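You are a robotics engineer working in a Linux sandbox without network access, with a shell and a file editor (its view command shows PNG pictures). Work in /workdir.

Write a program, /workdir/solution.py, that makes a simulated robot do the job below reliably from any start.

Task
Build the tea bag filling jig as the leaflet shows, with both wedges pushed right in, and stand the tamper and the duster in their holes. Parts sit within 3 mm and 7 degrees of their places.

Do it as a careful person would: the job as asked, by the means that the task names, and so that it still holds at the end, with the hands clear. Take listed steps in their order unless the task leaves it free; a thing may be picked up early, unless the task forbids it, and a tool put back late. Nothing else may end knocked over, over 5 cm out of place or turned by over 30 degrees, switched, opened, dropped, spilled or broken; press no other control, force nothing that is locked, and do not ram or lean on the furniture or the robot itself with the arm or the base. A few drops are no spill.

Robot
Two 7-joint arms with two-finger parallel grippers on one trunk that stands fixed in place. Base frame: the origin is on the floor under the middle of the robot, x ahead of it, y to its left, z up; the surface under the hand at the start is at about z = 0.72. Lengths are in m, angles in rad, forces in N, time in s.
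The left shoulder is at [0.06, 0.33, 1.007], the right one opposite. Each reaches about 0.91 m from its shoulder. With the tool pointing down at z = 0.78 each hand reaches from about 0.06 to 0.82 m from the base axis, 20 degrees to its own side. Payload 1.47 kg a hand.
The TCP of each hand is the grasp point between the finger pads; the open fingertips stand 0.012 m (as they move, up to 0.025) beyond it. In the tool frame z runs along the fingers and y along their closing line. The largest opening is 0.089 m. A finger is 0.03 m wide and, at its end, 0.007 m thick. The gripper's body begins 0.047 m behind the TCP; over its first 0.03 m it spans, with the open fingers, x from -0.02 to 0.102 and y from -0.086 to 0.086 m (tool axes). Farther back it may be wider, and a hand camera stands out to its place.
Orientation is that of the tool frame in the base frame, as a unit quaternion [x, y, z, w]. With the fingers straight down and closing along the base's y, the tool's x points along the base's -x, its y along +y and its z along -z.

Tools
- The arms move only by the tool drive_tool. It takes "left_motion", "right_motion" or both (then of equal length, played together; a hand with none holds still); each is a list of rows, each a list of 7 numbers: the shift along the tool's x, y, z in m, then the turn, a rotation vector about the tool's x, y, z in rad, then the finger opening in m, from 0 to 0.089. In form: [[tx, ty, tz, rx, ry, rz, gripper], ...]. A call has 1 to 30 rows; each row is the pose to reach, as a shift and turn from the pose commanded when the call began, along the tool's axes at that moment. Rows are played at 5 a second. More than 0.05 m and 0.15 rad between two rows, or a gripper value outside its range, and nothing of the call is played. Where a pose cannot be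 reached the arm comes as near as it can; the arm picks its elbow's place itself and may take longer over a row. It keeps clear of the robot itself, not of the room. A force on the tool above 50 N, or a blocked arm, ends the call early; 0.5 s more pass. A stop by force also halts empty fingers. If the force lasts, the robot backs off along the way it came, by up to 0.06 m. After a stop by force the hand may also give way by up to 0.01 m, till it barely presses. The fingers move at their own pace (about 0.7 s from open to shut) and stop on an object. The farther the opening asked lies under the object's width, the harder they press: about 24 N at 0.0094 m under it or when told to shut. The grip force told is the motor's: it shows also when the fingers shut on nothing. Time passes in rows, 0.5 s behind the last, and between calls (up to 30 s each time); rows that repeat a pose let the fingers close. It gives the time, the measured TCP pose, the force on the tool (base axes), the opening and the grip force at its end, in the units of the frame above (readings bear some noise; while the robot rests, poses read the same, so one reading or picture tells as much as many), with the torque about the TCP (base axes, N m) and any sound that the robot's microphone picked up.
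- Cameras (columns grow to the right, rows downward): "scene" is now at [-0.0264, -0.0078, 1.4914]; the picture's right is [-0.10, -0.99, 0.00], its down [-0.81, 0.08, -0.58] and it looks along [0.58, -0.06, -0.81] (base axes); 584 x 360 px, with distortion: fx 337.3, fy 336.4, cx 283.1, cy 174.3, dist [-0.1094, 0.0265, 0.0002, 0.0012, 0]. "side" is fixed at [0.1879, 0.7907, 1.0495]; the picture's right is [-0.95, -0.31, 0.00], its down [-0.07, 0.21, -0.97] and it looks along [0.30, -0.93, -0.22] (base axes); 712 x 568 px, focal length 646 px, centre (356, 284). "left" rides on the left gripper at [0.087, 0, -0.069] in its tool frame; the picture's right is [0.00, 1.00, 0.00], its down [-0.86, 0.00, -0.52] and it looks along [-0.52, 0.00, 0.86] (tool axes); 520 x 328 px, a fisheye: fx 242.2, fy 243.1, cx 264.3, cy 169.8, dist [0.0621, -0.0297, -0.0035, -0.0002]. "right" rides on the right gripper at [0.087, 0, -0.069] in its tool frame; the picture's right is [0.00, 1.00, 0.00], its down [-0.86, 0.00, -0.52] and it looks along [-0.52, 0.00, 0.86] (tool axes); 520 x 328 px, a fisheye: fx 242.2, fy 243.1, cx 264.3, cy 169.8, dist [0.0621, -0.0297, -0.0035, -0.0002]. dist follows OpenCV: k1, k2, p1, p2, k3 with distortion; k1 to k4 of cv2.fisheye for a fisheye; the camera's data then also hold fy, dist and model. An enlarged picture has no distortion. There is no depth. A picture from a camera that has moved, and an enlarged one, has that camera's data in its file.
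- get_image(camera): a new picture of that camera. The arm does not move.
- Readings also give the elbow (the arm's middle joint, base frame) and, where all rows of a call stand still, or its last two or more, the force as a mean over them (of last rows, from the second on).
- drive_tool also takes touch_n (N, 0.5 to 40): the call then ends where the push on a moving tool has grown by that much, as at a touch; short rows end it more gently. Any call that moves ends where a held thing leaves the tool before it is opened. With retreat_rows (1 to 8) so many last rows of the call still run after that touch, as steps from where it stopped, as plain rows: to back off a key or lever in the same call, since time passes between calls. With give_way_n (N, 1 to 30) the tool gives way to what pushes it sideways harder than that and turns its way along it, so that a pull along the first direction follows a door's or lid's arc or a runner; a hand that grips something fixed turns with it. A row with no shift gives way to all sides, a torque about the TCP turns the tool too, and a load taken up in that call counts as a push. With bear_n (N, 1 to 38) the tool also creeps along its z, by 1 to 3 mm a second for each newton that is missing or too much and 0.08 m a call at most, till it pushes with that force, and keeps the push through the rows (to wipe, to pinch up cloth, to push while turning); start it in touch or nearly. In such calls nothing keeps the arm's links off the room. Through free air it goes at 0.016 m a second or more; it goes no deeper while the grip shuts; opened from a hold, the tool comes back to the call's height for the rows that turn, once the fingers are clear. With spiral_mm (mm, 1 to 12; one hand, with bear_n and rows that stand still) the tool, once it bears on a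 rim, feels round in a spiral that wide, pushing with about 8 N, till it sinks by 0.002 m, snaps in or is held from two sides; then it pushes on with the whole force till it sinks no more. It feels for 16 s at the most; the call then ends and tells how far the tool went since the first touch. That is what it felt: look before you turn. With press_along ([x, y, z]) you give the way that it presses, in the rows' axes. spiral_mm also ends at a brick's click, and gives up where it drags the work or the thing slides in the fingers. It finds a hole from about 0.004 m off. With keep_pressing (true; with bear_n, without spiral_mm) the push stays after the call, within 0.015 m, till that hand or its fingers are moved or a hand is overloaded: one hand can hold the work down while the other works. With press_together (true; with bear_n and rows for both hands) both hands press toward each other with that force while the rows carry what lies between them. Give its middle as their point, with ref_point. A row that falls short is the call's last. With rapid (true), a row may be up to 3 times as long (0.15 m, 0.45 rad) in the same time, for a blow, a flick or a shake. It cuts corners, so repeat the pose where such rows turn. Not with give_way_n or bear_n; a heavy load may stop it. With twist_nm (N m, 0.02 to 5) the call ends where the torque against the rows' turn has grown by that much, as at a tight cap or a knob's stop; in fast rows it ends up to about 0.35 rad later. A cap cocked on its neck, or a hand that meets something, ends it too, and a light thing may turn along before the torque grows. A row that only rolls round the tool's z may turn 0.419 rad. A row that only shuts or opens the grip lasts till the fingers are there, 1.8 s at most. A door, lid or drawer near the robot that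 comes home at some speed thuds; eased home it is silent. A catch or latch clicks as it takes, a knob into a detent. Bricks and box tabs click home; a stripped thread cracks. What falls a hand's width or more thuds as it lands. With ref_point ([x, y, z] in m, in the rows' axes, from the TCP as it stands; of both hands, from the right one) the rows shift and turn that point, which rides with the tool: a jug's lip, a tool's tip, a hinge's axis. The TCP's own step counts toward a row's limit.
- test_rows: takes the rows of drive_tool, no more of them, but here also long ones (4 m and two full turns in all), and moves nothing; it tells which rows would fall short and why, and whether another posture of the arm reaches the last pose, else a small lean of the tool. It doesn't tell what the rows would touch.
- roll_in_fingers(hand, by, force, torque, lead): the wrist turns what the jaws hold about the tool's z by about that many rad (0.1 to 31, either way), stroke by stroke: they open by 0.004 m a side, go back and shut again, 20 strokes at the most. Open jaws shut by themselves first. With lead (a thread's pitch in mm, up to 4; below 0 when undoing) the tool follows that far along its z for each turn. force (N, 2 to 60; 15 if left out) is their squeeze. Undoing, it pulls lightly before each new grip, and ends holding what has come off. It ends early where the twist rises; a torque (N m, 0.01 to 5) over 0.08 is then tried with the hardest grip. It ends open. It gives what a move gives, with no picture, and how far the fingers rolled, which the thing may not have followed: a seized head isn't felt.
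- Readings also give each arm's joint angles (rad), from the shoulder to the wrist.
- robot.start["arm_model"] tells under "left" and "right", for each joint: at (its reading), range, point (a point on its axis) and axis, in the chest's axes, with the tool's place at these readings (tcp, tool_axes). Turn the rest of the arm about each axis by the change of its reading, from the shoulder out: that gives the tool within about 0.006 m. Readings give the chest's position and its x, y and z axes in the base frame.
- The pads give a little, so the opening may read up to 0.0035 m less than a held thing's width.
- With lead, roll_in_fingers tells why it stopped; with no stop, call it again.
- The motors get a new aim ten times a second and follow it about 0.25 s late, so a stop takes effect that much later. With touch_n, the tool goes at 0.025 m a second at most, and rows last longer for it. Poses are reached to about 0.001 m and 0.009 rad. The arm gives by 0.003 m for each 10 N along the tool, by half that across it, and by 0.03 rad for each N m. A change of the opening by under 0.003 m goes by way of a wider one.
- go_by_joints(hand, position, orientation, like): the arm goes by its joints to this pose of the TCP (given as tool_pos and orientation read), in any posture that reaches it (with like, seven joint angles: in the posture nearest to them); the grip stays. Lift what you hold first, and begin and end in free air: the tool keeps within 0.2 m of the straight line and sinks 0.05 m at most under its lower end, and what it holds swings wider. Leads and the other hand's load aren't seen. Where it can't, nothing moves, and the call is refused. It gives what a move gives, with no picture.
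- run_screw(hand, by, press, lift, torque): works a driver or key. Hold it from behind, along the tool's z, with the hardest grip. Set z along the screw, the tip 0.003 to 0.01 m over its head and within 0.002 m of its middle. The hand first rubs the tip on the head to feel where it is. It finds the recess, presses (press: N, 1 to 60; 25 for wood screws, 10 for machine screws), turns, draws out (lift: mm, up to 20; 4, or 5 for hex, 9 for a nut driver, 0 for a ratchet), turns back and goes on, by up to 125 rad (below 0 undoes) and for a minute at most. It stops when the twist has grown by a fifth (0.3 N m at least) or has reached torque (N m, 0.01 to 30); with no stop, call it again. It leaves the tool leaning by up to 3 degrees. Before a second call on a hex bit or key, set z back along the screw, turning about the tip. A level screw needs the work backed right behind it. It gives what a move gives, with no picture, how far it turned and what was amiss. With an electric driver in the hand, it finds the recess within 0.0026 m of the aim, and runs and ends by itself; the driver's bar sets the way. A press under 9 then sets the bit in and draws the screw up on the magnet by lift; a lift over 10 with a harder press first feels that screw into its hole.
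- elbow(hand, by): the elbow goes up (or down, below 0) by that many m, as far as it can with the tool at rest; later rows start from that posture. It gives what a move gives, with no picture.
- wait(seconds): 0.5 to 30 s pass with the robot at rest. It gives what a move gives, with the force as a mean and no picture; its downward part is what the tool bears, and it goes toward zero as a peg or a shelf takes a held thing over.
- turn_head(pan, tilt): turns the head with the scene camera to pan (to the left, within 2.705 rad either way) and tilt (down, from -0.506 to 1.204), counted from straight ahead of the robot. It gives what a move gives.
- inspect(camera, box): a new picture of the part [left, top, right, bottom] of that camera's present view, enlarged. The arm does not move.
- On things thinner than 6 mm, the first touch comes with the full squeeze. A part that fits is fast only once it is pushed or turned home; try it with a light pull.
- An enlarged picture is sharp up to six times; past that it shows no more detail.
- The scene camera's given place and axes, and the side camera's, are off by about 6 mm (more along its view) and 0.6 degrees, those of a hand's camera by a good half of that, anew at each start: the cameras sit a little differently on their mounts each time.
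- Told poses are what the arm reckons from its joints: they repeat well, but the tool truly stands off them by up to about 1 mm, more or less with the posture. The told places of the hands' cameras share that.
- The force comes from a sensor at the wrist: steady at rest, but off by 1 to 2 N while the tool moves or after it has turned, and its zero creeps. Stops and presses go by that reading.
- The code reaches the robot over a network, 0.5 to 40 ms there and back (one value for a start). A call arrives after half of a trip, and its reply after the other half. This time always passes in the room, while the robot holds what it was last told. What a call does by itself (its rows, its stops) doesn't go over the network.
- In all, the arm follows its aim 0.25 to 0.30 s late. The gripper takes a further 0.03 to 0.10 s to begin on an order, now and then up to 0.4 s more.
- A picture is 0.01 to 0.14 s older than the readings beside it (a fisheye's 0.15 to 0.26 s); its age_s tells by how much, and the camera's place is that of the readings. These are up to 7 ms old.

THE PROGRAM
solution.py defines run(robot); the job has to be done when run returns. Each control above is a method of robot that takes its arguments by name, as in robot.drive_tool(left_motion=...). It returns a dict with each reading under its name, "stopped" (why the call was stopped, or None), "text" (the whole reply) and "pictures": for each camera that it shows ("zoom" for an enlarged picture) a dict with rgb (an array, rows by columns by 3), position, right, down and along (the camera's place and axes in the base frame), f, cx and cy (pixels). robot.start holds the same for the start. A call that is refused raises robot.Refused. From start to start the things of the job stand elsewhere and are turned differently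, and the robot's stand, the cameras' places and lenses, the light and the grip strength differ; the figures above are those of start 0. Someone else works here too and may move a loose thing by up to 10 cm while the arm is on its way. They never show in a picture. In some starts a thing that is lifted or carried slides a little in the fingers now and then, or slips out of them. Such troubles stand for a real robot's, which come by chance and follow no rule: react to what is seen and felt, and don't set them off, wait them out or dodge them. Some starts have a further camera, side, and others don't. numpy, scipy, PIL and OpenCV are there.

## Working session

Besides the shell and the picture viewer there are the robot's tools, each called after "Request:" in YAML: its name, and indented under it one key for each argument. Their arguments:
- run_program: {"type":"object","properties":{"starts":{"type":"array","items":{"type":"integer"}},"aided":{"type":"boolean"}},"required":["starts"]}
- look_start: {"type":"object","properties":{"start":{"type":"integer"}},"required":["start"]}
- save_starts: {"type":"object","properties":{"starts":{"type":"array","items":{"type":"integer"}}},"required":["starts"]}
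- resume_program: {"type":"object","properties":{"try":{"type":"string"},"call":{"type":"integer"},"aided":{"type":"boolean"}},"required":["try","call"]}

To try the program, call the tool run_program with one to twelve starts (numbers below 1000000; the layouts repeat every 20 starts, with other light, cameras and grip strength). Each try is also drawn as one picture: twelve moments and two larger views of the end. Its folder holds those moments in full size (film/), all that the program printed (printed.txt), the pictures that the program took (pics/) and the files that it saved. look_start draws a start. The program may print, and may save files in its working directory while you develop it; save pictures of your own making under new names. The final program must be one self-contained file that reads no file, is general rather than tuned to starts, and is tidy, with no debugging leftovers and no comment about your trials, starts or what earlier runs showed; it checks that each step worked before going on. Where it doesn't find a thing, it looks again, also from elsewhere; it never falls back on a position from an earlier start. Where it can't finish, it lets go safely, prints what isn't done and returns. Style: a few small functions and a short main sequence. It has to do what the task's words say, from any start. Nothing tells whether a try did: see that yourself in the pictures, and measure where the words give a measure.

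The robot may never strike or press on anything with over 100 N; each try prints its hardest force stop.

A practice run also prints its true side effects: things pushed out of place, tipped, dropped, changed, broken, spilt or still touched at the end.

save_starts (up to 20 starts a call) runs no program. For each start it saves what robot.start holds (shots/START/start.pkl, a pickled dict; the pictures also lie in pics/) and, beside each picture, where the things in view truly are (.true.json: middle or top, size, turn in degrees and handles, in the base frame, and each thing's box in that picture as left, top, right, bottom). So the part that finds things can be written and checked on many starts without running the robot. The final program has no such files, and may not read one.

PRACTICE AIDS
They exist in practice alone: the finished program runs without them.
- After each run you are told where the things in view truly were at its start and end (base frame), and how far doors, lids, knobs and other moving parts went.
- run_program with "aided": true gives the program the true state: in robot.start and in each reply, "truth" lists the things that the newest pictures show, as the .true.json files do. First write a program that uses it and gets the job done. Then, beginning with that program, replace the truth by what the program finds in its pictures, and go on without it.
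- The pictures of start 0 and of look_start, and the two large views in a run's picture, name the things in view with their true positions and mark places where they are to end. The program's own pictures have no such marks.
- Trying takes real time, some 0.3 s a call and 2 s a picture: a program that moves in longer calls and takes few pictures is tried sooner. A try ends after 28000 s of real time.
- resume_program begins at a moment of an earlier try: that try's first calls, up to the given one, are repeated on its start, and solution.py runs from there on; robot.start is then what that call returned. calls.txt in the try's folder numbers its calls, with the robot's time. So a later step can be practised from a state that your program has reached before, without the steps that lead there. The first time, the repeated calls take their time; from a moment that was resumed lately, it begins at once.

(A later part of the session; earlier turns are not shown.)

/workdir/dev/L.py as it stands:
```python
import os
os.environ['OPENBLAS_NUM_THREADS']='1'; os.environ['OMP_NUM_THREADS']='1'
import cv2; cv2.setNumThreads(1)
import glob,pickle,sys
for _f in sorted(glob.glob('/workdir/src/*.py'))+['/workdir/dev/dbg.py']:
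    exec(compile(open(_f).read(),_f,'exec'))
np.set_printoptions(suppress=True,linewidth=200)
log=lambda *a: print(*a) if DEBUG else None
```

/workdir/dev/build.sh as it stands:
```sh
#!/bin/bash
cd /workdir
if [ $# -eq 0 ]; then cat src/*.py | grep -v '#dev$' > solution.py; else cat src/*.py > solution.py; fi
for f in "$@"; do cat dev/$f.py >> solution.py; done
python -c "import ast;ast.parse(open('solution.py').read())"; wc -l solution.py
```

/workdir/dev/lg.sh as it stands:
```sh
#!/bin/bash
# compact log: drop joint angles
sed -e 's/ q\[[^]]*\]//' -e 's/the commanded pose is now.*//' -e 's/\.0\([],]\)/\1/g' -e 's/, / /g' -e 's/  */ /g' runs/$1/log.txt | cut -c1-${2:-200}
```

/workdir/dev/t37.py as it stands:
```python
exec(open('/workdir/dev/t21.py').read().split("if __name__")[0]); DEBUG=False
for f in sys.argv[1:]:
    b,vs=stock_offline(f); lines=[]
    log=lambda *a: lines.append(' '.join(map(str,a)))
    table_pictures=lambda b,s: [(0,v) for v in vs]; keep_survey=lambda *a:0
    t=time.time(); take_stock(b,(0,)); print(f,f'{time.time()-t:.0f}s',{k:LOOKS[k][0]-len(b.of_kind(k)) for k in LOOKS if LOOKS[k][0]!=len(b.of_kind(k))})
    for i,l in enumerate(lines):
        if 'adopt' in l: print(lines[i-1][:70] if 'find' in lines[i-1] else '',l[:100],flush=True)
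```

```bash
cd /workdir; ls runs/021_start31/v*.pkl; timeout 500 python dev/t37.py $(ls runs/021_start31/v*.pkl | sed -n 2p) 2>&1 | tail -5; dev/build.sh dbg
```

```text
runs/021_start31/v039.pkl
runs/021_start31/v251.pkl
runs/021_start31/v293.pkl
runs/021_start31/v371.pkl
runs/021_start31/v403.pkl
runs/021_start31/v435.pkl
runs/021_start31/v467.pkl
runs/021_start31/v499.pkl
runs/021_start31/v531.pkl
runs/021_start31/v563.pkl
runs/021_start31/v595.pkl
runs/021_start31/v627.pkl
runs/021_start31/v659.pkl
runs/021_start31/v251.pkl 28s {}
   find wedge [1.49, 1.48, 1.46, 1.45, 1.41, 1.39, 1.36]    adopt wedge 1.49 0 [-91.5 227.6   9.2] [-82.62  42.33 -42.33]
2047 solution.py
```

Request:
run_program:
  starts: [62,69,70,71,72,74,75,76]

```text
start 62: the program ran to its end; ended at 1011 s after 584 calls; force stops 0; side effects: none; picture: runs/024_start62/film.png
truly, at the start (base frame, m): jig base middle [0.59, -0.015, 0.732], turned -90.0 degrees; bag holder middle [0.498, -0.25, 0.757], turned 171.0 degrees; bag holder middle [0.411, -0.21, 0.757], turned -118.0 degrees; bag holder middle [0.456, -0.408, 0.757], turned -146.0 degrees; bag holder middle [0.535, -0.436, 0.757], turned 134.0 degrees; upright middle [0.488, -0.317, 0.783], turned 21.0 degrees; upright middle [0.443, -0.326, 0.783], turned -174.0 degrees; funnel bar middle [0.49, 0.007, 0.726], turned 90.0 degrees; locking wedge middle [0.453, 0.248, 0.729], turned 82.0 degrees; locking wedge middle [0.388, 0.285, 0.729], turned 58.0 degrees; leaf funnel middle [0.566, 0.188, 0.757], turned 91.0 degrees; leaf funnel middle [0.407, 0.136, 0.757], turned -124.0 degrees; leaf funnel middle [0.41, 0.403, 0.757], turned -95.0 degrees; leaf funnel middle [0.604, 0.379, 0.757], turned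 -169.0 degrees; leaf tamper middle [0.609, -0.369, 0.771], turned -90.0 degrees; leaf duster middle [0.609, -0.424, 0.772], turned -90.0 degrees
truly, at the end (base frame, m): jig base middle [0.59, -0.015, 0.732], turned -90.0 degrees; bag holder middle [0.61, 0.078, 0.765], turned 90.0 degrees; bag holder middle [0.61, -0.108, 0.765], turned -90.0 degrees; bag holder middle [0.61, -0.045, 0.765], turned -90.0 degrees; bag holder middle [0.611, 0.017, 0.765], turned 90.0 degrees; upright middle [0.61, -0.155, 0.791], turned 90.0 degrees; upright middle [0.61, 0.125, 0.791], turned -90.0 degrees; funnel bar middle [0.61, -0.015, 0.83], turned 90.0 degrees; locking wedge middle [0.61, -0.161, 0.845], turned -90.0 degrees; locking wedge middle [0.611, 0.131, 0.845], turned 90.0 degrees; leaf funnel middle [0.611, -0.108, 0.83], turned 111.0 degrees; leaf funnel middle [0.61, 0.016, 0.83], turned -121.0 degrees; leaf funnel middle [0.609, -0.046, 0.83], turned 73.0 degrees; leaf funnel middle [0.611, 0.077, 0.83], turned 160.0 degrees; leaf tamper middle [0.556, 0.035, 0.775], turned -45.0 degrees; leaf duster middle [0.556, -0.066, 0.776], turned -31.0 degrees
Setback: the funnel is not where it was.
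The jig is built.

start 69: the program ran to its end; ended at 1009 s after 638 calls; force stops 0; side effects: none; picture: runs/024_start69/film.png
truly, at the start (base frame, m): jig base middle [0.69, -0.165, 0.732], turned -90.0 degrees; bag holder middle [0.492, -0.385, 0.757], turned -106.0 degrees; bag holder middle [0.512, -0.501, 0.757], turned -92.0 degrees; bag holder middle [0.513, -0.24, 0.757], turned -100.0 degrees; bag holder middle [0.595, -0.398, 0.757], turned -1.0 degrees; upright middle [0.634, -0.529, 0.783], turned -39.0 degrees; upright middle [0.571, -0.492, 0.783], turned -4.0 degrees; funnel bar middle [0.585, -0.165, 0.726], turned -88.0 degrees; locking wedge middle [0.52, 0.071, 0.729], turned 36.0 degrees; locking wedge middle [0.5, 0.227, 0.729], turned -47.0 degrees; leaf funnel middle [0.618, 0.243, 0.757], turned -132.0 degrees; leaf funnel middle [0.721, 0.234, 0.757], turned 144.0 degrees; leaf funnel middle [0.494, -0.098, 0.757], turned 168.0 degrees; leaf funnel middle [0.551, 0.148, 0.757], turned -179.0 degrees; leaf tamper middle [0.732, -0.495, 0.771], turned -90.0 degrees; leaf duster middle [0.732, -0.55, 0.772], turned -90.0 degrees
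truly, at the end (base frame, m): jig base middle [0.69, -0.165, 0.732], turned -90.0 degrees; bag holder middle [0.71, -0.258, 0.765], turned -90.0 degrees; bag holder middle [0.711, -0.071, 0.765], turned -90.0 degrees; bag holder middle [0.71, -0.196, 0.765], turned -90.0 degrees; bag holder middle [0.709, -0.134, 0.765], turned -90.0 degrees; upright middle [0.71, -0.025, 0.791], turned 89.0 degrees; upright middle [0.71, -0.305, 0.791], turned 90.0 degrees; funnel bar middle [0.71, -0.165, 0.83], turned -90.0 degrees; locking wedge middle [0.71, -0.311, 0.845], turned -90.0 degrees; locking wedge middle [0.711, -0.019, 0.845], turned 89.0 degrees; leaf funnel middle [0.711, -0.072, 0.83], turned -131.0 degrees; leaf funnel middle [0.711, -0.133, 0.83], turned 144.0 degrees; leaf funnel middle [0.71, -0.258, 0.83], turned 151.0 degrees; leaf funnel middle [0.71, -0.196, 0.83], turned 152.0 degrees; leaf tamper middle [0.656, -0.115, 0.775], turned -47.0 degrees; leaf duster middle [0.656, -0.215, 0.776], turned -58.0 degrees
Setback: the wedge is not in its seat.
The jig is built.

start 70: the program ran to its end; ended at 821 s after 513 calls; force stops 0; side effects: none; picture: runs/024_start70/film.png
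truly, at the start (base frame, m): jig base middle [0.64, -0.015, 0.732], turned -90.0 degrees; bag holder middle [0.538, -0.335, 0.757], turned 60.0 degrees; bag holder middle [0.442, -0.128, 0.757], turned -61.0 degrees; bag holder middle [0.454, -0.397, 0.757], turned -72.0 degrees; bag holder middle [0.526, -0.418, 0.757], turned 21.0 degrees; upright middle [0.518, -0.221, 0.783], turned 80.0 degrees; upright middle [0.572, -0.238, 0.783], turned 3.0 degrees; funnel bar middle [0.529, 0.008, 0.726], turned -93.0 degrees; locking wedge middle [0.495, 0.316, 0.729], turned -49.0 degrees; locking wedge middle [0.498, 0.392, 0.729], turned -39.0 degrees; leaf funnel middle [0.579, 0.379, 0.757], turned 123.0 degrees; leaf funnel middle [0.675, 0.389, 0.757], turned 23.0 degrees; leaf funnel middle [0.553, 0.25, 0.757], turned 95.0 degrees; leaf funnel middle [0.419, 0.338, 0.757], turned -151.0 degrees; leaf tamper middle [0.66, -0.352, 0.771], turned -96.0 degrees; leaf duster middle [0.655, -0.407, 0.772], turned -96.0 degrees
truly, at the end (base frame, m): jig base middle [0.64, -0.015, 0.732], turned -90.0 degrees; bag holder middle [0.66, -0.108, 0.765], turned 90.0 degrees; bag holder middle [0.66, -0.046, 0.765], turned -90.0 degrees; bag holder middle [0.66, 0.016, 0.765], turned -90.0 degrees; bag holder middle [0.66, 0.078, 0.765], turned 90.0 degrees; upright middle [0.66, -0.155, 0.791], turned 90.0 degrees; upright middle [0.66, 0.125, 0.791], turned 89.0 degrees; funnel bar middle [0.66, -0.015, 0.83], turned -90.0 degrees; locking wedge middle [0.661, 0.131, 0.845], turned 89.0 degrees; locking wedge middle [0.66, -0.162, 0.845], turned -90.0 degrees; leaf funnel middle [0.661, -0.046, 0.83], turned 76.0 degrees; leaf funnel middle [0.661, -0.109, 0.83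], turned -8.0 degrees; leaf funnel middle [0.661, 0.016, 0.83], turned 80.0 degrees; leaf funnel middle [0.66, 0.078, 0.83], turned -179.0 degrees; leaf tamper middle [0.605, 0.035, 0.775], turned -48.0 degrees; leaf duster middle [0.605, -0.065, 0.776], turned -59.0 degrees
The jig is built.

start 71: the program ran to its end; ended at 788 s after 419 calls; force stops 0; side effects: none; picture: runs/024_start71/film.png
truly, at the start (base frame, m): jig base middle [0.59, -0.165, 0.732], turned -90.0 degrees; bag holder middle [0.47, -0.391, 0.757], turned -116.0 degrees; bag holder middle [0.396, -0.367, 0.757], turned -123.0 degrees; bag holder middle [0.399, -0.518, 0.757], turned -32.0 degrees; bag holder middle [0.517, -0.54, 0.757], turned -134.0 degrees; upright middle [0.513, -0.474, 0.783], turned 62.0 degrees; upright middle [0.485, -0.598, 0.783], turned -85.0 degrees; funnel bar middle [0.425, -0.136, 0.726], turned 100.0 degrees; locking wedge middle [0.387, 0.169, 0.729], turned -47.0 degrees; locking wedge middle [0.394, 0.111, 0.729], turned -75.0 degrees; leaf funnel middle [0.614, 0.273, 0.757], turned -120.0 degrees; leaf funnel middle [0.607, 0.177, 0.761], turned -90.0 degrees; leaf funnel middle [0.617, 0.047, 0.757], turned 50.0 degrees; leaf funnel middle [0.516, 0.249, 0.757], turned 103.0 degrees; leaf tamper middle [0.608, -0.523, 0.771], turned -90.0 degrees; leaf duster middle [0.608, -0.578, 0.772], turned -90.0 degrees
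truly, at the end (base frame, m): jig base middle [0.59, -0.165, 0.732], turned -90.0 degrees; bag holder middle [0.61, -0.258, 0.765], turned -90.0 degrees; bag holder middle [0.611, -0.196, 0.765], turned -90.0 degrees; bag holder middle [0.61, -0.072, 0.765], turned 90.0 degrees; bag holder middle [0.611, -0.133, 0.765], turned -90.0 degrees; upright middle [0.61, -0.305, 0.791], turned 90.0 degrees; upright middle [0.61, -0.025, 0.791], turned 90.0 degrees; funnel bar middle [0.609, -0.166, 0.83], turned 90.0 degrees; locking wedge middle [0.412, 0.114, 0.729], turned -47.0 degrees; locking wedge middle [0.547, -0.119, 0.753], turned -79.0 degrees; leaf funnel middle [0.614, 0.273, 0.757], turned -120.0 degrees; leaf funnel middle [0.607, 0.177, 0.761], turned -90.0 degrees; leaf funnel middle [0.617, 0.047, 0.757], turned 50.0 degrees; leaf funnel middle [0.516, 0.249, 0.757], turned 103.0 degrees; leaf tamper middle [0.608, -0.523, 0.771], turned -90.0 degrees; leaf duster middle [0.608, -0.578, 0.772], turned -90.0 degrees
Setback: the fingers did not close on the wedge.
Setback: the right hand was stopped on its way (stopped (right hand): the held thing left the tool; the commanded pose is now the measured one).
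Setback: there is no way to take hold of a wedge.
Setback: the right hand has no free way.
Setback: the right hand has no free way.
Setback: the right hand has no free way.
Setback: there is no way to take hold of a wedge.
Setback: the right hand has no free way.
Setback: the right hand has no free way.
Not done: wedge to be set in, wedge to be set in, funnel to be set in, funnel to be set in, funnel to be set in, funnel to be set in, tamper to be set in, duster to be set in.

start 72: the program ran to its end; ended at 1016 s after 598 calls; force stops 0; side effects: none; picture: runs/024_start72/film.png
truly, at the start (base frame, m): jig base middle [0.59, -0.065, 0.732], turned -90.0 degrees; bag holder middle [0.482, -0.46, 0.757], turned 41.0 degrees; bag holder middle [0.382, -0.113, 0.757], turned 56.0 degrees; bag holder middle [0.386, -0.258, 0.757], turned -174.0 degrees; bag holder middle [0.469, -0.316, 0.757], turned -38.0 degrees; upright middle [0.534, -0.338, 0.783], turned -139.0 degrees; upright middle [0.387, -0.197, 0.783], turned -48.0 degrees; funnel bar middle [0.462, -0.084, 0.726], turned -91.0 degrees; locking wedge middle [0.394, 0.09, 0.729], turned -32.0 degrees; locking wedge middle [0.431, 0.256, 0.729], turned -9.0 degrees; leaf funnel middle [0.425, 0.346, 0.757], turned 96.0 degrees; leaf funnel middle [0.525, 0.351, 0.757], turned 94.0 degrees; leaf funnel middle [0.423, 0.183, 0.757], turned 114.0 degrees; leaf funnel middle [0.607, 0.193, 0.761], turned -90.0 degrees; leaf tamper middle [0.632, -0.395, 0.771], turned -90.0 degrees; leaf duster middle [0.632, -0.45, 0.772], turned -90.0 degrees
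truly, at the end (base frame, m): jig base middle [0.59, -0.065, 0.732], turned -90.0 degrees; bag holder middle [0.61, -0.034, 0.765], turned 90.0 degrees; bag holder middle [0.611, -0.158, 0.765], turned 90.0 degrees; bag holder middle [0.611, 0.028, 0.765], turned -90.0 degrees; bag holder middle [0.61, -0.095, 0.765], turned -90.0 degrees; upright middle [0.61, 0.075, 0.791], turned -90.0 degrees; upright middle [0.61, -0.205, 0.791], turned -90.0 degrees; funnel bar middle [0.611, -0.065, 0.83], turned -90.0 degrees; locking wedge middle [0.611, -0.211, 0.845], turned -90.0 degrees; locking wedge middle [0.611, 0.081, 0.845], turned 90.0 degrees; leaf funnel middle [0.612, 0.028, 0.83], turned 64.0 degrees; leaf funnel middle [0.612, -0.034, 0.83], turned 63.0 degrees; leaf funnel middle [0.611, -0.158, 0.83], turned 68.0 degrees; leaf funnel middle [0.611, -0.097, 0.83], turned -119.0 degrees; leaf tamper middle [0.555, -0.015, 0.775], turned -47.0 degrees; leaf duster middle [0.556, -0.115, 0.776], turned -60.0 degrees
Setback: the right hand was stopped on its way (stopped (right hand): the held thing left the tool; the commanded pose is now the measured one).
Setback: the right hand was stopped on its way (stopped (right hand): the held thing left the tool; the commanded pose is now the measured one).
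The jig is built.

start 74: the program ran to its end; ended at 628 s after 365 calls; force stops 0; side effects: none; picture: runs/024_start74/film.png
truly, at the start (base frame, m): jig base middle [0.64, -0.015, 0.732], turned -90.0 degrees; bag holder middle [0.462, -0.396, 0.757], turned -170.0 degrees; bag holder middle [0.569, -0.252, 0.757], turned -136.0 degrees; bag holder middle [0.554, -0.411, 0.757], turned 104.0 degrees; bag holder middle [0.437, -0.223, 0.757], turned -139.0 degrees; upright middle [0.511, -0.287, 0.783], turned 173.0 degrees; upright middle [0.509, -0.347, 0.783], turned -90.0 degrees; funnel bar middle [0.537, -0.019, 0.726], turned -89.0 degrees; locking wedge middle [0.516, 0.203, 0.729], turned -111.0 degrees; locking wedge middle [0.442, 0.256, 0.729], turned 4.0 degrees; leaf funnel middle [0.576, 0.34, 0.757], turned -131.0 degrees; leaf funnel middle [0.663, 0.319, 0.761], turned -82.0 degrees; leaf funnel middle [0.446, 0.177, 0.757], turned -163.0 degrees; leaf funnel middle [0.463, 0.31, 0.757], turned 178.0 degrees; leaf tamper middle [0.656, -0.337, 0.771], turned -99.0 degrees; leaf duster middle [0.648, -0.391, 0.772], turned -99.0 degrees
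truly, at the end (base frame, m): jig base middle [0.64, -0.015, 0.732], turned -90.0 degrees; bag holder middle [0.66, 0.016, 0.765], turned 90.0 degrees; bag holder middle [0.66, -0.108, 0.765], turned -90.0 degrees; bag holder middle [0.66, 0.079, 0.765], turned 90.0 degrees; bag holder middle [0.66, -0.046, 0.765], turned -89.0 degrees; upright middle [0.66, 0.125, 0.791], turned -90.0 degrees; upright middle [0.66, -0.155, 0.791], turned -90.0 degrees; funnel bar middle [0.66, -0.015, 0.83], turned -90.0 degrees; locking wedge middle [0.516, 0.203, 0.729], turned -111.0 degrees; locking wedge middle [0.659, -0.177, 0.845], turned -90.0 degrees; leaf funnel middle [0.576, 0.34, 0.757], turned -131.0 degrees; leaf funnel middle [0.663, 0.319, 0.761], turned -82.0 degrees; leaf funnel middle [0.446, 0.177, 0.757], turned -163.0 degrees; leaf funnel middle [0.479, 0.056, 0.757], turned 148.0 degrees; leaf tamper middle [0.656, -0.337, 0.771], turned -99.0 degrees; leaf duster middle [0.648, -0.391, 0.772], turned -99.0 degrees
Not done: wedge to be set in, wedge to be pushed right in, funnel to be set in, funnel to be set in, funnel to be set in, funnel to be set in, tamper to be set in, duster to be set in.

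start 75: the program ran to its end; ended at 806 s after 499 calls; force stops 0; side effects: none; picture: runs/024_start75/film.png
truly, at the start (base frame, m): jig base middle [0.59, -0.015, 0.732], turned -90.0 degrees; bag holder middle [0.436, -0.226, 0.757], turned 92.0 degrees; bag holder middle [0.482, -0.379, 0.757], turned -82.0 degrees; bag holder middle [0.505, -0.284, 0.757], turned 54.0 degrees; bag holder middle [0.415, -0.396, 0.757], turned 53.0 degrees; upright middle [0.392, -0.162, 0.783], turned -162.0 degrees; upright middle [0.538, -0.391, 0.783], turned 31.0 degrees; funnel bar middle [0.472, 0.026, 0.726], turned -91.0 degrees; locking wedge middle [0.423, 0.24, 0.729], turned 142.0 degrees; locking wedge middle [0.452, 0.301, 0.729], turned 97.0 degrees; leaf funnel middle [0.618, 0.375, 0.757], turned -98.0 degrees; leaf funnel middle [0.437, 0.404, 0.757], turned 81.0 degrees; leaf funnel middle [0.534, 0.245, 0.761], turned -87.0 degrees; leaf funnel middle [0.606, 0.197, 0.757], turned 126.0 degrees; leaf tamper middle [0.632, -0.345, 0.771], turned -90.0 degrees; leaf duster middle [0.632, -0.4, 0.772], turned -90.0 degrees
truly, at the end (base frame, m): jig base middle [0.59, -0.015, 0.732], turned -90.0 degrees; bag holder middle [0.61, 0.016, 0.765], turned 90.0 degrees; bag holder middle [0.61, 0.078, 0.765], turned 90.0 degrees; bag holder middle [0.61, -0.108, 0.765], turned 90.0 degrees; bag holder middle [0.61, -0.046, 0.765], turned 90.0 degrees; upright middle [0.61, 0.125, 0.791], turned -90.0 degrees; upright middle [0.61, -0.155, 0.791], turned 90.0 degrees; funnel bar middle [0.611, -0.015, 0.83], turned -90.0 degrees; locking wedge middle [0.611, -0.161, 0.845], turned -90.0 degrees; locking wedge middle [0.611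, 0.131, 0.845], turned 90.0 degrees; leaf funnel middle [0.61, -0.109, 0.83], turned -146.0 degrees; leaf funnel middle [0.611, -0.046, 0.83], turned 35.0 degrees; leaf funnel middle [0.611, 0.015, 0.83], turned -105.0 degrees; leaf funnel middle [0.611, 0.078, 0.83], turned 124.0 degrees; leaf tamper middle [0.555, 0.035, 0.775], turned -43.0 degrees; leaf duster middle [0.556, -0.066, 0.776], turned -60.0 degrees
The jig is built.

start 76: the program ran to its end; ended at 824 s after 513 calls; force stops 0; side effects: none; picture: runs/024_start76/film.png
truly, at the start (base frame, m): jig base middle [0.64, -0.165, 0.732], turned -90.0 degrees; bag holder middle [0.453, -0.323, 0.757], turned 162.0 degrees; bag holder middle [0.481, -0.538, 0.757], turned 140.0 degrees; bag holder middle [0.547, -0.429, 0.757], turned -136.0 degrees; bag holder middle [0.574, -0.568, 0.757], turned -15.0 degrees; upright middle [0.582, -0.517, 0.783], turned -106.0 degrees; upright middle [0.477, -0.393, 0.783], turned -23.0 degrees; funnel bar middle [0.531, -0.151, 0.726], turned 89.0 degrees; locking wedge middle [0.462, -0.04, 0.729], turned -145.0 degrees; locking wedge middle [0.465, 0.153, 0.729], turned -93.0 degrees; leaf funnel middle [0.548, 0.22, 0.757], turned 140.0 degrees; leaf funnel middle [0.666, 0.236, 0.757], turned -45.0 degrees; leaf funnel middle [0.537, 0.125, 0.757], turned -58.0 degrees; leaf funnel middle [0.64, 0.037, 0.757], turned -88.0 degrees; leaf tamper middle [0.664, -0.478, 0.771], turned -88.0 degrees; leaf duster middle [0.665, -0.533, 0.772], turned -88.0 degrees
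truly, at the end (base frame, m): jig base middle [0.64, -0.165, 0.732], turned -90.0 degrees; bag holder middle [0.66, -0.196, 0.765], turned -90.0 degrees; bag holder middle [0.66, -0.258, 0.765], turned 90.0 degrees; bag holder middle [0.66, -0.134, 0.765], turned -90.0 degrees; bag holder middle [0.66, -0.071, 0.765], turned -90.0 degrees; upright middle [0.66, -0.305, 0.791], turned -90.0 degrees; upright middle [0.66, -0.025, 0.791], turned 90.0 degrees; funnel bar middle [0.661, -0.165, 0.83], turned 90.0 degrees; locking wedge middle [0.66, -0.311, 0.845], turned -90.0 degrees; locking wedge middle [0.661, -0.019, 0.845], turned 90.0 degrees; leaf funnel middle [0.661, -0.072, 0.83], turned 124.0 degrees; leaf funnel middle [0.661, -0.134, 0.83], turned -61.0 degrees; leaf funnel middle [0.662, -0.258, 0.83], turned -89.0 degrees; leaf funnel middle [0.662, -0.196, 0.83], turned -104.0 degrees; leaf tamper middle [0.606, -0.115, 0.775], turned -59.0 degrees; leaf duster middle [0.606, -0.215, 0.776], turned -60.0 degrees
The jig is built.
```

```bash
cd /workdir; dev/lg.sh 024_start74 170 | tail -42; ls runs/024_start74/ | grep -v '^k' | tr '\n' ' '
```

```text
pick wedge left moved [ 0.7 0.8 -0.6] [ 0.02 -0.2 -0.56] 0.91 0.84
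 #327 570s l drive [24.6 -0.3 66.4 4.3 8 7.6 34] {'touch_n': 5} -> [468.6 258.4 752] F[0.1 0 0.1] g33.5 
 #328 572s l drive [0 0 0 0 0 0 6] -> [468.6 258.4 752] F[0 0 0.3] g18.0 
 #329 573s l drive [-13.2 -0.4 -37.7 -0 0 -0 6] -> [468.6 258.1 791.9] F[0.1 0 -0.3] g18.0 
 #330 575s l go_by -> [468.6 323.7 801.4] F[1 0.9 2] g18.0 
 #331 576s l drive [6.8 0 18.8 -0 0 0 6] {'touch_n': 8} -> [468.6 323.5 782] F[0.3 0.6 0.3] g18.0 
 held [ 0.7 -0.7 -0.4] [ 0.07 -0.14 0.07] 0.92 0.43
 #334 579s l drive [12.3 0.5 36 -2.9 4.4 -2.3 6] {'touch_n': 3} -> [469 322.3 751.8] F[0 -0.1 0.4] g18.0 stopped in row 2 (left hand): the force on the tool changed by as
 #335 581s l drive [0 0 0 0 0 0 24] -> [469.1 322.3 751.8] F[0 -0.1 0.2] g24.0 
 #336 582s l drive [-26.9 -0.2 -75.4 -0 -0 -0 24] -> [468.4 322.3 831.9] F[0.2 0 -0.1] g24.0 
PLAN wedge wedge right 4.07 [-1.699e+02 3.103e+02 1.000e-01] [1.000e-02 3.000e-02 8.991e+01] [ 20. -145.5 115. ] [ 0. -0. -90.]
 #337 584s r drive [0 0 0 0 0 0 34] -> [260.6 -374.1 1060.3] F[-0.1 -0.1 -0.7] g33.5 
 #338 586s l go_by -> [259.9 379.7 1060] F[-1.1 -1.2 -2.1] g24.0 
 #339 589s r go_by -> [468.7 289.9 821.7] F[-0.7 0.1 -0.3] g33.5 
pick wedge right moved [ 0. 0.3 -0.9] [ 0.01 -0.01 0.01] 0.92 0.93
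 #342 594s r drive [-24.7 -0.8 66.9 -2 -0.5 -3.4 34] {'touch_n': 5} -> [468.1 288.9 751.2] F[-0.1 -0.2 0.2] g33.5 
 #343 596s r drive [0 0 0 0 0 0 6] -> [468 288.8 751.1] F[0.1 -0.1 0.1] g18.0 
 #344 598s r drive [27.3 0.2 -75.2 0 -0 -0 6] -> [468.2 288.8 831.1] F[-0.2 0 0.2] g18.0 
 #345 601s r go_by -> [659.2 -177.8 991.7] F[1 -0.4 -0.8] g18.0 
 #346 606s r drive [-34.2 0 94 -0 0 0 6] {'touch_n': 8} -> [659.1 -177.7 891.7] F[-0.2 0.3 0.2] g18.0 
 reg [0.3 0.8 0. ] [-0. 0.01 -0.11] 0.78 0.08
 reg [0.7 0.3 0.1] [ 0.06 0.01 -0.04] 0.95 0.43
 held [-1.8 -0.5 0.7] [ 0.09 0.1 -0.07] 0.87 0.65
 vs seat [23.6 0.3 23.8] [ 0.24 -0.06 0.39]
 #350 610s r drive [-5.3 0.1 15.9 -6.3 -1 5 6] {'touch_n': 3} -> [659 -177.8 874.6] F[0.1 -0.2 -0.1] g18.0 
 reg [0.6 0.7 0.4] [ 0.01 0.01 -0.1 ] 0.76 0.09
 reg [0.7 0.3 0.1] [ 0.05 0.02 -0.03] 0.93 0.4
 held [ 0.1 -0.2 -0.1] [ 0.06 -0.09 -0.07] 0.85 0.64
 vs seat [23.3 -0. 6.7] [-0.3 0.18 0.03]
 #354 615s r drive [-3.1 0 10.2 4.8 3.1 2.4 6] {'touch_n': 2} -> [658.9 -178.5 867.4] F[0.2 0.2 0.6] g18.0 stopped in row 6 (right hand): the force on the tool changed by
 #355 616s r drive [-0.2 -0.1 -0.7 -4.5 1.8 -2.1 6] -> [659.1 -177.6 867.5] F[0.4 -0.1 -0.1] g18.0 
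 #356 617s r drive [-10.2 0.1 -4.2 5 -8.2 1 6] {'touch_n': 3} -> [659 -166.5 868.3] F[0.2 -0.4 -0.1] g18.0 
 reg [0.7 4.5 0.8] [-0.05 0.01 -0.09] 0.81 0.1
 reg [0.9 3.6 0.4] [ 0.02 0.02 -0.04] 0.88 0.38
 held [-0.2 -0. -0.2] [-0.03 0.62 -0.01] 0.97 0.53
 vs seat [16.8 0.2 0.1] [ 0.26 -0.61 -0.03]
 #360 621s r drive [0 0 0 0 0 0 34] -> [659.1 -166.9 868.6] F[0 0 0] g34.0 
 #361 622s r drive [26.7 -0.3 -75.4 0 0 -0 34] -> [659.2 -166.2 947.8] F[0 0.3 -0.3] g34.0 
 reg [-0.1 0.5 0.2] [-0.01 0.03 -0.26] 0.87 0.26
 reg [ 0.6 0.1 -0.1] [ 0.1 0. -0.06] 0.98 0.43
 seated [17. 0.1 -0.5] [-0.01 -0.34 -0.18] 0.96 0.84
 #365 628s r go_by -> [259.8 -373.8 1059.7] F[0 0.1 0] g34.0 
calls.txt film film.png log.txt pics printed.txt s116_holder.pkl s139_holder.pkl s163_holder.pkl s188_holder.pkl s205_holder.pkl s230_upright.pkl s257_upright.pkl s281_bar.pkl s306_wedge.pkl s321_wedge.pkl s336_wedge.pkl solution.py v045.pkl v080.pkl v116.pkl 
```

```bash
cd /workdir; dev/lg.sh 024_start71 190 | awk '/PLAN wedge/{f=1} f' | grep -v 'stock \|   #.* wait\|find' | head -90; ls runs/024_start71/ | grep -v '^k' | tr '\n' ' '
```

```text
PLAN wedge wedge right 2.32 [-1.961e+02 2.759e+02 1.000e-01] [-0.000e+00 -1.000e-02 -7.416e+01] [ 20. -145.5 115. ] [ 0. 0. -90.]
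 #213 342s r drive [0 0 0 0 0 0 34] -> [609 -165.4 927.1] F[-0.1 -0.2 0] g33.6 
 #214 346s r go_by -> [398.5 86.4 819.3] F[0.2 -0.3 0.3] g33.6 
pick wedge right moved [-1.2 2.1 -0.1] [-0.1 0.03 -1.14] 0.96 1.0
 #217 351s r drive [-10.9 1.8 69.9 -4.6 1.4 21.8 34] {'touch_n': 5} -> [400.3 88.1 747.7] F[-0.1 -0.5 -0.5] g33.6 
 #218 353s r drive [0 0 0 0 0 0 6] -> [400 88.1 748.5] F[-0.2 0 -0.1] g5.5 
SETBACK the fingers did not close on the wedge
 #219 354s r drive [0 0 0 0 0 0 28] -> [400 88.1 748.5] F[-0.2 0.1 -0.2] g27.6 
 #220 356s r drive [14 0.1 -78.8 0 -0 0 28] -> [400.3 88.5 828.1] F[-0.3 0.1 -0.4] g27.6 
 #221 357s r drive [17.5 0.1 -98.5 0 -0 0 28] -> [399.7 87.9 928.7] F[0.1 0.2 0.3] g27.6 
 #222 359s r go_by -> [259.7 -440 1059.7] F[0.1 0.6 -0.2] g27.6 
 #223 361s r drive [0 0 0 0 0 0 89] -> [259.9 -440 1059.9] F[0.1 0.6 -0.3] g88.3 
 #227 364s l go_by -> [400.6 25.1 1048.3] F[0.5 0.1 0.7] g88.8 
 #230 368s l go_by -> [508.8 -27.4 1048.4] F[0 -0.9 2.2] g88.8 
 #233 373s l go_by -> [590.3 -17.4 938.5] F[0.3 -0.5 2] g88.8 
 #236 376s l go_by -> [489.6 115.3 1048.9] F[-0.1 -0.7 2] g88.8 
 #239 380s l go_by -> [260.1 380.1 1059.8] F[0.3 -1.1 3.1] g88.8 
 #240 383s r go_by -> [419.9 -321.3 1048.5] F[0.2 -0.2 -0.5] g88.3 
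 #243 386s r go_by -> [512.2 -303.1 1048.7] F[0.1 0 -0.1] g88.3 
 #246 390s r go_by -> [589.9 -58.3 953.7] F[0 0.2 -0.2] g88.3 
 #249 396s r go_by -> [589.6 -272 952.9] F[-0.2 0 -0.2] g88.3 
 #252 398s r go_by -> [491.6 -446.4 1048.6] F[0.5 0.2 -0.3] g88.3 
 base 0.88 [ 0.2 -0.1 -0.1] [-0. -0.02 -0.03]
 adopt wedge 1.59 10 [-174.6 219.7 0.3] [-1.000e-02 1.000e-02 -7.151e+01]
PLAN wedge wedge right 2.34 [-174.6 219.7 0.3] [-1.000e-02 1.000e-02 -7.151e+01] [ 20. -145.5 115. ] [ 0. 0. -90.]
 #255 421s r drive [0 0 0 0 0 0 34] -> [491.9 -445.2 1048.5] F[-0.2 -0.1 -0.1] g33.6 
 #256 426s r go_by -> [423.3 28.4 820.1] F[-0.1 -0.1 -0.3] g33.6 
pick wedge right moved [-1.1 2.1 -0.4] [ 0. 0.02 -0.99] 0.99 1.0
 #259 431s r drive [-23.6 1.3 66.3 -4.1 2.5 12.5 34] {'touch_n': 5} -> [424.6 28.5 750.5] F[0.1 0 0.4] g33.6 
 #260 432s r drive [0 0 0 0 0 0 6] -> [424.7 28.6 750.5] F[-0.1 0.2 0.2] g17.9 
 #261 434s r drive [41.3 -0 -112.7 0 0 -0 6] -> [424.1 28.4 870.7] F[0.2 -0.2 -0.1] g17.9 
 #262 436s r go_by -> [610.8 -362.8 911] F[-0.1 0.1 0.2] g5.5 stopped (right hand): the held thing left the tool; 
SETBACK the right hand was stopped on its way (stopped (right hand): the held thing left the tool; 
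 #263 437s r drive [0 0 0 0 0 0 28] -> [610.9 -362.8 910.9] F[0 0.1 0] g27.6 
 #264 439s r drive [27.4 0.2 -75.2 -0 0 0 28] -> [610.6 -362.7 990.6] F[-0.2 0.2 -0.2] g27.6 
 #265 441s r go_by -> [259.6 -439.7 1060.1] F[-0.1 0.5 0] g27.6 
 #266 443s r drive [0 0 0 0 0 0 89] -> [259.7 -439.7 1060.2] F[-0.1 0.5 -0.1] g88.8 
 #270 446s l go_by -> [422.4 -17.2 1048.8] F[0.4 -0.6 1.2] g88.8 
 #273 450s l go_by -> [555 -17 1048.8] F[0.2 -1.5 2.7] g88.8 
 #276 456s l go_by -> [544.5 -27.7 938.7] F[0.5 -0.6 1.8] g88.8 
 #279 458s l go_by -> [444.2 96.6 1048.8] F[0.6 -0.9 1.5] g88.8 
 #282 463s l go_by -> [260 380.2 1060] F[0.6 -1.6 3] g88.8 
 #283 466s r go_by -> [425.8 -313 1048.9] F[-0.1 -0.5 0.1] g88.8 
 #286 470s r go_by -> [559.1 -313.3 1048.5] F[-0.3 0.2 0.3] g88.8 
 #289 473s r go_by -> [618.9 -65 954] F[0 0.1 -0.2] g88.8 
 #292 478s r go_by -> [562.3 -266.4 954.2] F[0 -0.1 0] g88.8 
 #295 481s r go_by -> [447.3 -427.2 1047.5] F[-0.1 -0.3 0] g88.8 
 base 0.92 [ 0.1 0.1 -0. ] [-0.02 -0.02 -0.01]
 strange [-26. 20. 36.] 0 0.57
 adopt wedge 1.63 9 [-22.9 49.3 23.5] [ -0.21 -3.42 -72.92]
DRAG wedge left [392.1 160.4 760.3] [-35.12 176.54 0. ] [ 0.02678784 -0.06467157 0. ]
 #298 514s l drive [0 0 0 0 0 0 0] -> [259.9 380.2 1060.2] F[0.5 -1.1 3] g0.0 
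 #299 518s r go_by -> [260.5 -439.4 1059.1] F[0.1 0.4 0.1] g88.8 
 #300 521s l go_by -> [391.4 160.1 810.4] F[0.6 0 0.8] g0.0 
 #301 524s l drive [-0.8 -0 58.1 1.2 4.3 -2.2 0] {'touch_n': 3} -> [392.5 160.5 762.4] F[-0.1 0.2 1.2] g0.0 stopped in row 3 (left hand): the force on the tool changed by as much as was aske
 #302 529s l drive [0.1 -70 0.4 0 0 0 0] {'bear_n': 4 'press_along': [0.0007853819044413711 0.006273063099340851 0.9999800157276224]} -> [420.1 95.6 763.7] F[0.2 0.8 4.6] g0.0 
 #303 530s l drive [-0 -0.4 -60 0 0 0 0] -> [419.3 95.4 821.3] F[0 0.2 -0.3] g0.0 
 #304 532s l drive [-0.1 -0.6 -100 0 0 0 0] -> [420.4 95.7 921.5] F[-0.1 -0.1 -0.4] g0.0 
 #305 534s l go_by -> [259.5 380.2 1060.3] F[-0.1 -1.1 2.2] g0.0 
 #306 536s l drive [0 0 0 0 0 0 89] -> [259.7 380.2 1060.3] F[-0.1 -1.1 2.2] g88.8 
 #310 540s l go_by -> [399.8 25.1 1048.8] F[-0.1 0.1 -0.1] g88.8 
 #313 543s l go_by -> [508.2 -28 1049.4] F[-0.3 -0.6 1.4] g88.8 
 #316 548s l go_by -> [589.6 -18.2 938.7] F[0.1 -0.6 1.6] g88.8 
 #319 551s l go_by -> [489.1 114.8 1049.2] F[-0.2 -0.8 1.3] g88.8 
 #322 556s l go_by -> [259.7 379.8 1060.3] F[-0.1 -1.1 2.6] g88.8 
 #323 559s r go_by -> [419.5 -321 1048.1] F[0 -0.7 0] g88.8 
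 #326 562s r go_by -> [512.3 -302.9 1048] F[0.1 0 0.5] g88.8 
 #329 566s r go_by -> [590.4 -58.6 954.2] F[0.1 0.1 0.2] g88.8 
 #332 572s r go_by -> [590 -271.8 953.9] F[0.3 0 0.2] g88.8 
 #335 574s r go_by -> [490.7 -446.4 1048.6] F[0.1 0 0.4] g88.8 
 base 0.89 [ 0.2 -0.2 -0.1] [ 0. -0.02 0.01]
 adopt wedge 1.75 10 [-178.9 279.1 0.3] [-0.000e+00 4.000e-02 -4.574e+01]
SETBACK there is no way to take hold of a wedge
 #338 608s r go_by -> [260.1 -439.2 1060] F[0 0.3 0.2] g88.8 
 #342 612s l go_by -> [400.4 26.2 1048] F[-0.1 0.2 0] g88.8 
 #345 615s l go_by -> [508.8 -26.8 1048.5] F[-0.3 -0.7 1.6] g88.8 
 #348 621s l go_by -> [589.9 -16.9 938.1] F[-0.2 -0.6 1.5] g88.8 
 #351 624s l go_by -> [489.8 114.1 1048.2] F[-0.4 -0.8 1.7] g88.8 
 #354 630s l go_by -> [260.4 379.4 1060.1] F[-0.2 -1.1 2.4] g88.8 
 #355 633s r go_by -> [420 -320.5 1048.1] F[0.3 -0.5 0.3] g88.8 
 #358 636s r go_by -> [512.2 -302.9 1048.6] F[0 -0.1 0.2] g88.8 
 #361 638s r go_by -> [589.9 -56.9 953.8] F[0.1 0.1 0] g88.8 
 #364 644s r go_by -> [590.1 -271.6 953.7] F[0.2 0.3 0.3] g88.8 
 #367 646s r go_by -> [491.4 -445.5 1048.6] F[0.5 -0.3 -0.1] g88.8 
 base 0.89 [-0.1 -0.1 0.1] [ 0.02 -0.02 0.05]
 adopt wedge 1.75 10 [-178.6 279.2 0.4] [-3.000e-02 5.000e-02 -4.589e+01]
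 strange [-26. 28. 36.] 0 0.52
 adopt wedge 1.6 9 [-23.2 49.4 23.8] [ -1.84 -2.8 -73.55]
DRAG wedge right [ 556.6 -120.7 782.7] [-33.39 167.87 -37.22] [-7.00000000e-02 8.57252759e-18 0.00000000e+00]
 #370 679s r drive [0 0 0 0 0 0 0] -> [491.5 -445.4 1048.8] F[0.5 -0.1 0.2] g0.0 
calls.txt film film.png log.txt pics printed.txt s039_holder.pkl s062_holder.pkl s086_holder.pkl s111_holder.pkl s137_upright.pkl s163_upright.pkl s188_bar.pkl s212_wedge.pkl s254_wedge.pkl s297_wedge.pkl s337_wedge.pkl s369_wedge.pkl s409_wedge.pkl s419_wedge.pkl solution.py v039.pkl v254.pkl v297.pkl v337.pkl v369.pkl v409.pkl 
```

```bash
cd /workdir; dev/lg.sh 024_start71 190 | awk '/#370/{f=1} f' | grep -v 'stock \|   #.* wait\|find\|go_by' | head -40; cat dev/t27.py; cat dev/t21.py; dev/lg.sh 024_start74 170 | grep 'find\|adopt' | head -60
```

```text
 #370 679s r drive [0 0 0 0 0 0 0] -> [491.5 -445.4 1048.8] F[0.5 -0.1 0.2] g0.0 
 #372 686s r drive [0 25.4 54.4 0 0 0 0] -> [556.7 -120.8 833.2] F[0.3 -1.2 0.8] g0.0 
 #373 688s r drive [0 24.9 53 0.8 -0.6 -1 0] {'touch_n': 3} -> [556.6 -120 786.1] F[0.2 0.3 1.1] g0.0 stopped in row 3 (right hand): the force on the tool changed by as much as was asked; th
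 #374 694s r drive [64.6 24.4 -11.3 -0 0 0 0] {'bear_n': 4 'press_along': [-0.0005965739040951351 0.42221817388327587 0.9064940472734772]} -> [486.5 -120.4 764] F[0.1 -0.1 0.1] g0.0 
 #375 695s r drive [0 -25.3 -54.4 -0 0 0 0] -> [486.1 -119.6 824.3] F[0.3 -0.3 -0.2] g0.0 
 #376 696s r drive [0 -33.8 -72.5 -0 0 0 0] -> [486.3 -120.5 904.5] F[-0.3 0 0.2] g0.0 
 #378 701s r drive [0 0 0 0 0 0 89] -> [260.1 -439.6 1059.8] F[0.4 1.7 -0.3] g88.8 
 base 0.87 [ 0.1 0. -0. ] [-0. -0.02 -0.04]
 strange [-34. 28. 36.] 0 0.49
 adopt wedge 1.64 10 [-33.4 47.6 33.1] [ 72.55 -64.61 -59.89]
PLAN wedge wedge right 10.39 [-33.4 47.6 33.1] [ 72.55 -64.61 -59.89] [-160.4 50.2 4.6] [ 0.27 46.51 173.58]
 #410 770s r drive [0 0 0 0 0 0 55] -> [491.6 -445.7 1048.5] F[0.2 1.2 -0.3] g54.7 
 #412 776s r drive [1.3 2.8 59.9 -0 -0 0 55] -> [539.7 -119.8 839.8] F[0.2 -0.1 -0.4] g54.7 
pick wedge right moved [ 0.2 -0.5 -2. ] [-0.17 1.35 -2.61] 0.76 0.84
 #415 782s r drive [-0.5 2.1 70.8 -46.5 0.7 -24.9 55] {'touch_n': 5} -> [541.4 -119.7 768.2] F[0 0.6 0.4] g54.7 
 #416 783s r drive [0 0 0 0 0 0 27] -> [541.7 -120.6 768.9] F[0.2 -0.2 1.7] g38.9 
SETBACK the right hand has no free way
SETBACK the right hand has no free way
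 #417 785s r drive [4.2 0.2 200 -0 -0 -0 27] {'touch_n': 3} -> [541 -120.5 768.7] F[-0.6 -0.2 1.4] g38.9 stopped in row 1 (right hand): the force on the tool changed by as much as was asked;
 #418 786s r drive [0 0 0 0 0 0 49] -> [541.4 -120.5 768.7] F[0 0 0.1] g48.8 
 #419 788s r drive [-1.8 -0 -80 -0 -0 -0 49] -> [541.5 -120.5 848.4] F[0.1 -0.3 -0.3] g48.8 
SETBACK the right hand has no free way
SETBACK there is no way to take hold of a wedge
SETBACK the right hand has no free way
SETBACK the right hand has no free way
exec(open('/workdir/dev/L.py').read())
# plan on from snapshots
for f in sys.argv[1:]:
    b=offline(pickle.load(open(f,'rb'))); out=[]; t0=time.time()
    kind,seat=next(s for s in open_steps(b) if s[1] is bring)[2:]
    for k in range(5):
        plan=next_move(b,kind,seat)
        if not plan: out.append('STUCK'); break
        out.append(f"{plan.thing.kind[:2]}{plan.hand.name[0].upper()}{plan.cost:.1f} to {np.round((inverse(b.jig)@plan.down.part)[:3,3]*1000)} lean {np.degrees(np.arccos(-plan.up.tool[2,2])):.0f},{np.degrees(np.arccos(-plan.down.tool[2,2])):.0f};"); plan.thing.pose=plan.down.part
        if b.seated(plan.thing): break
    print(f,*out,f'{time.time()-t0:.0f}s',flush=True)
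exec(open('/workdir/dev/L.py').read())
# offline take_stock on a saved vNNN.pkl
DEBUG=True
def stock_offline(f):
    D=os.path.dirname(f)
    d=pickle.load(open(f,'rb')); sn=pickle.load(open(sorted(glob.glob(D+'/s*_*.pkl'))[0],'rb')); b=offline(sn)
    b.at_first=([unpack_view(v) for v in pickle.load(open(sorted(glob.glob(D+'/v*.pkl'))[0],'rb'))['views']],[t.body for t in b.things])
    b.jig,b.table,b.things=d['jig'],d['table'],[Thing(*t[:2]) for t in d['things']]
    return b,[unpack_view(v) for v in d['views']]
if __name__=='__main__' and len(sys.argv)>1:
  for f in sys.argv[1:]:
    b,vs=stock_offline(f); lines=[]
    log=lambda *a: lines.append(' '.join(map(str,a)))
    table_pictures=lambda b,s: [(0,v) for v in vs]; keep_survey=lambda *a:0
    t=time.time(); take_stock(b,(0,)); print(f,f'{time.time()-t:.0f}s',{k:LOOKS[k][0]-len(b.of_kind(k)) for k in LOOKS if LOOKS[k][0]!=len(b.of_kind(k))})
    print('   stock',*[l.split()[1][:3]+l.split()[4] for l in lines if 'stock' in l])
    for l in lines:
        if 'stock' not in l: print(l)
    import resource; print('peak MB',resource.getrusage(resource.RUSAGE_SELF).ru_maxrss//1024, [v.rgb.shape for v in vs[:5]],[list(v.filtered) for v in vs[:5]])
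 find bar []
 find bar [1.92 1.36 1.36 1.1 1.08]
 adopt bar 1.92 10 [-102.6 -3.6 0.2] [-6.000e-02 -1.000e-01 9.115e+01]
 find tool rack []
 find tool rack [1.72 1.06 0.71 0.69 0.45]
 adopt tool rack 1.72 10 [ 1.980e+01 -2.967e+02 -2.000e-01] [ 0.02 -0.03 -8.8 ]
 find funnel rack []
 find funnel rack [1.69 0.88 0.87 0.57 0.56]
 adopt funnel rack 1.69 10 [-13.3 287. 0. ] [-0.06 0.1 7.83]
 find upright []
 find upright [1.66 1.47 0.7 0.69 0.6 0.54 0.53]
 adopt upright 1.66 10 [-1.292e+02 -2.719e+02 -2.000e-01] [9.0000e-02 3.0000e-02 1.7306e+02]
 adopt upright 1.47 10 [-130.8 -332. -0. ] [ 1.100e-01 -6.000e-02 8.999e+01]
 find holder []
 find holder [1.7 1.68 1.63 1.61 0.7 0.69 0.69]
 adopt holder 1.7 10 [-178.1 -381.6 0.4] [ 0.01 -0.03 9.92]
 adopt holder 1.68 10 [ -70.7 -237. 0.8] [ 0.11 0.12 43.75]
 adopt holder 1.63 10 [-203.1 -208.7 0.8] [ 0.15 -0.09 42.61]
 adopt holder 1.61 10 [ -84.9 -395.9 0.4] [ 7.0000e-02 -2.0000e-02 1.0322e+02]
 find duster [1.48]
 adopt duster 1.48 10 [ 8.2 -375.7 3.9] [ 0.03 -0.03 -6.97]
 find tamper [1.81]
 adopt tamper 1.81 10 [ 16. -321. 3.7] [ 0.02 -0.06 -11.69]
 find funnel [1.68]
 adopt funnel 1.68 10 [ 22.8 334.5 3.9] [-0.07 0.13 7.71]
 find funnel [1.69 1.67 1.64 0.63 0.57 0.57 0.54]
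 adopt funnel 1.69 10 [-6.340e+01 3.547e+02 1.000e-01] [-0.03 0.01 1.11]
 adopt funnel 1.67 10 [-1.764e+02 3.246e+02 1.000e-01] [0.04 0.03 1.31]
 adopt funnel 1.64 10 [-194.5 191.6 0.4] [ 0.06 -0.04 -1.28]
 find wedge []
 find wedge [1.69 1.06 0.99 0.67 0.64 0.62 0.56]
 adopt wedge 1.69 10 [-1.976e+02 2.702e+02 1.000e-01] [ 0.01 -0.01 4.67]
 find wedge []
 find wedge [0.89 0.87 0.82 0.7 0.66 0.65 0.62]
 find wedge []
 find wedge [1 0.87 0.76 0.63 0.58 0.57 0.53]
```

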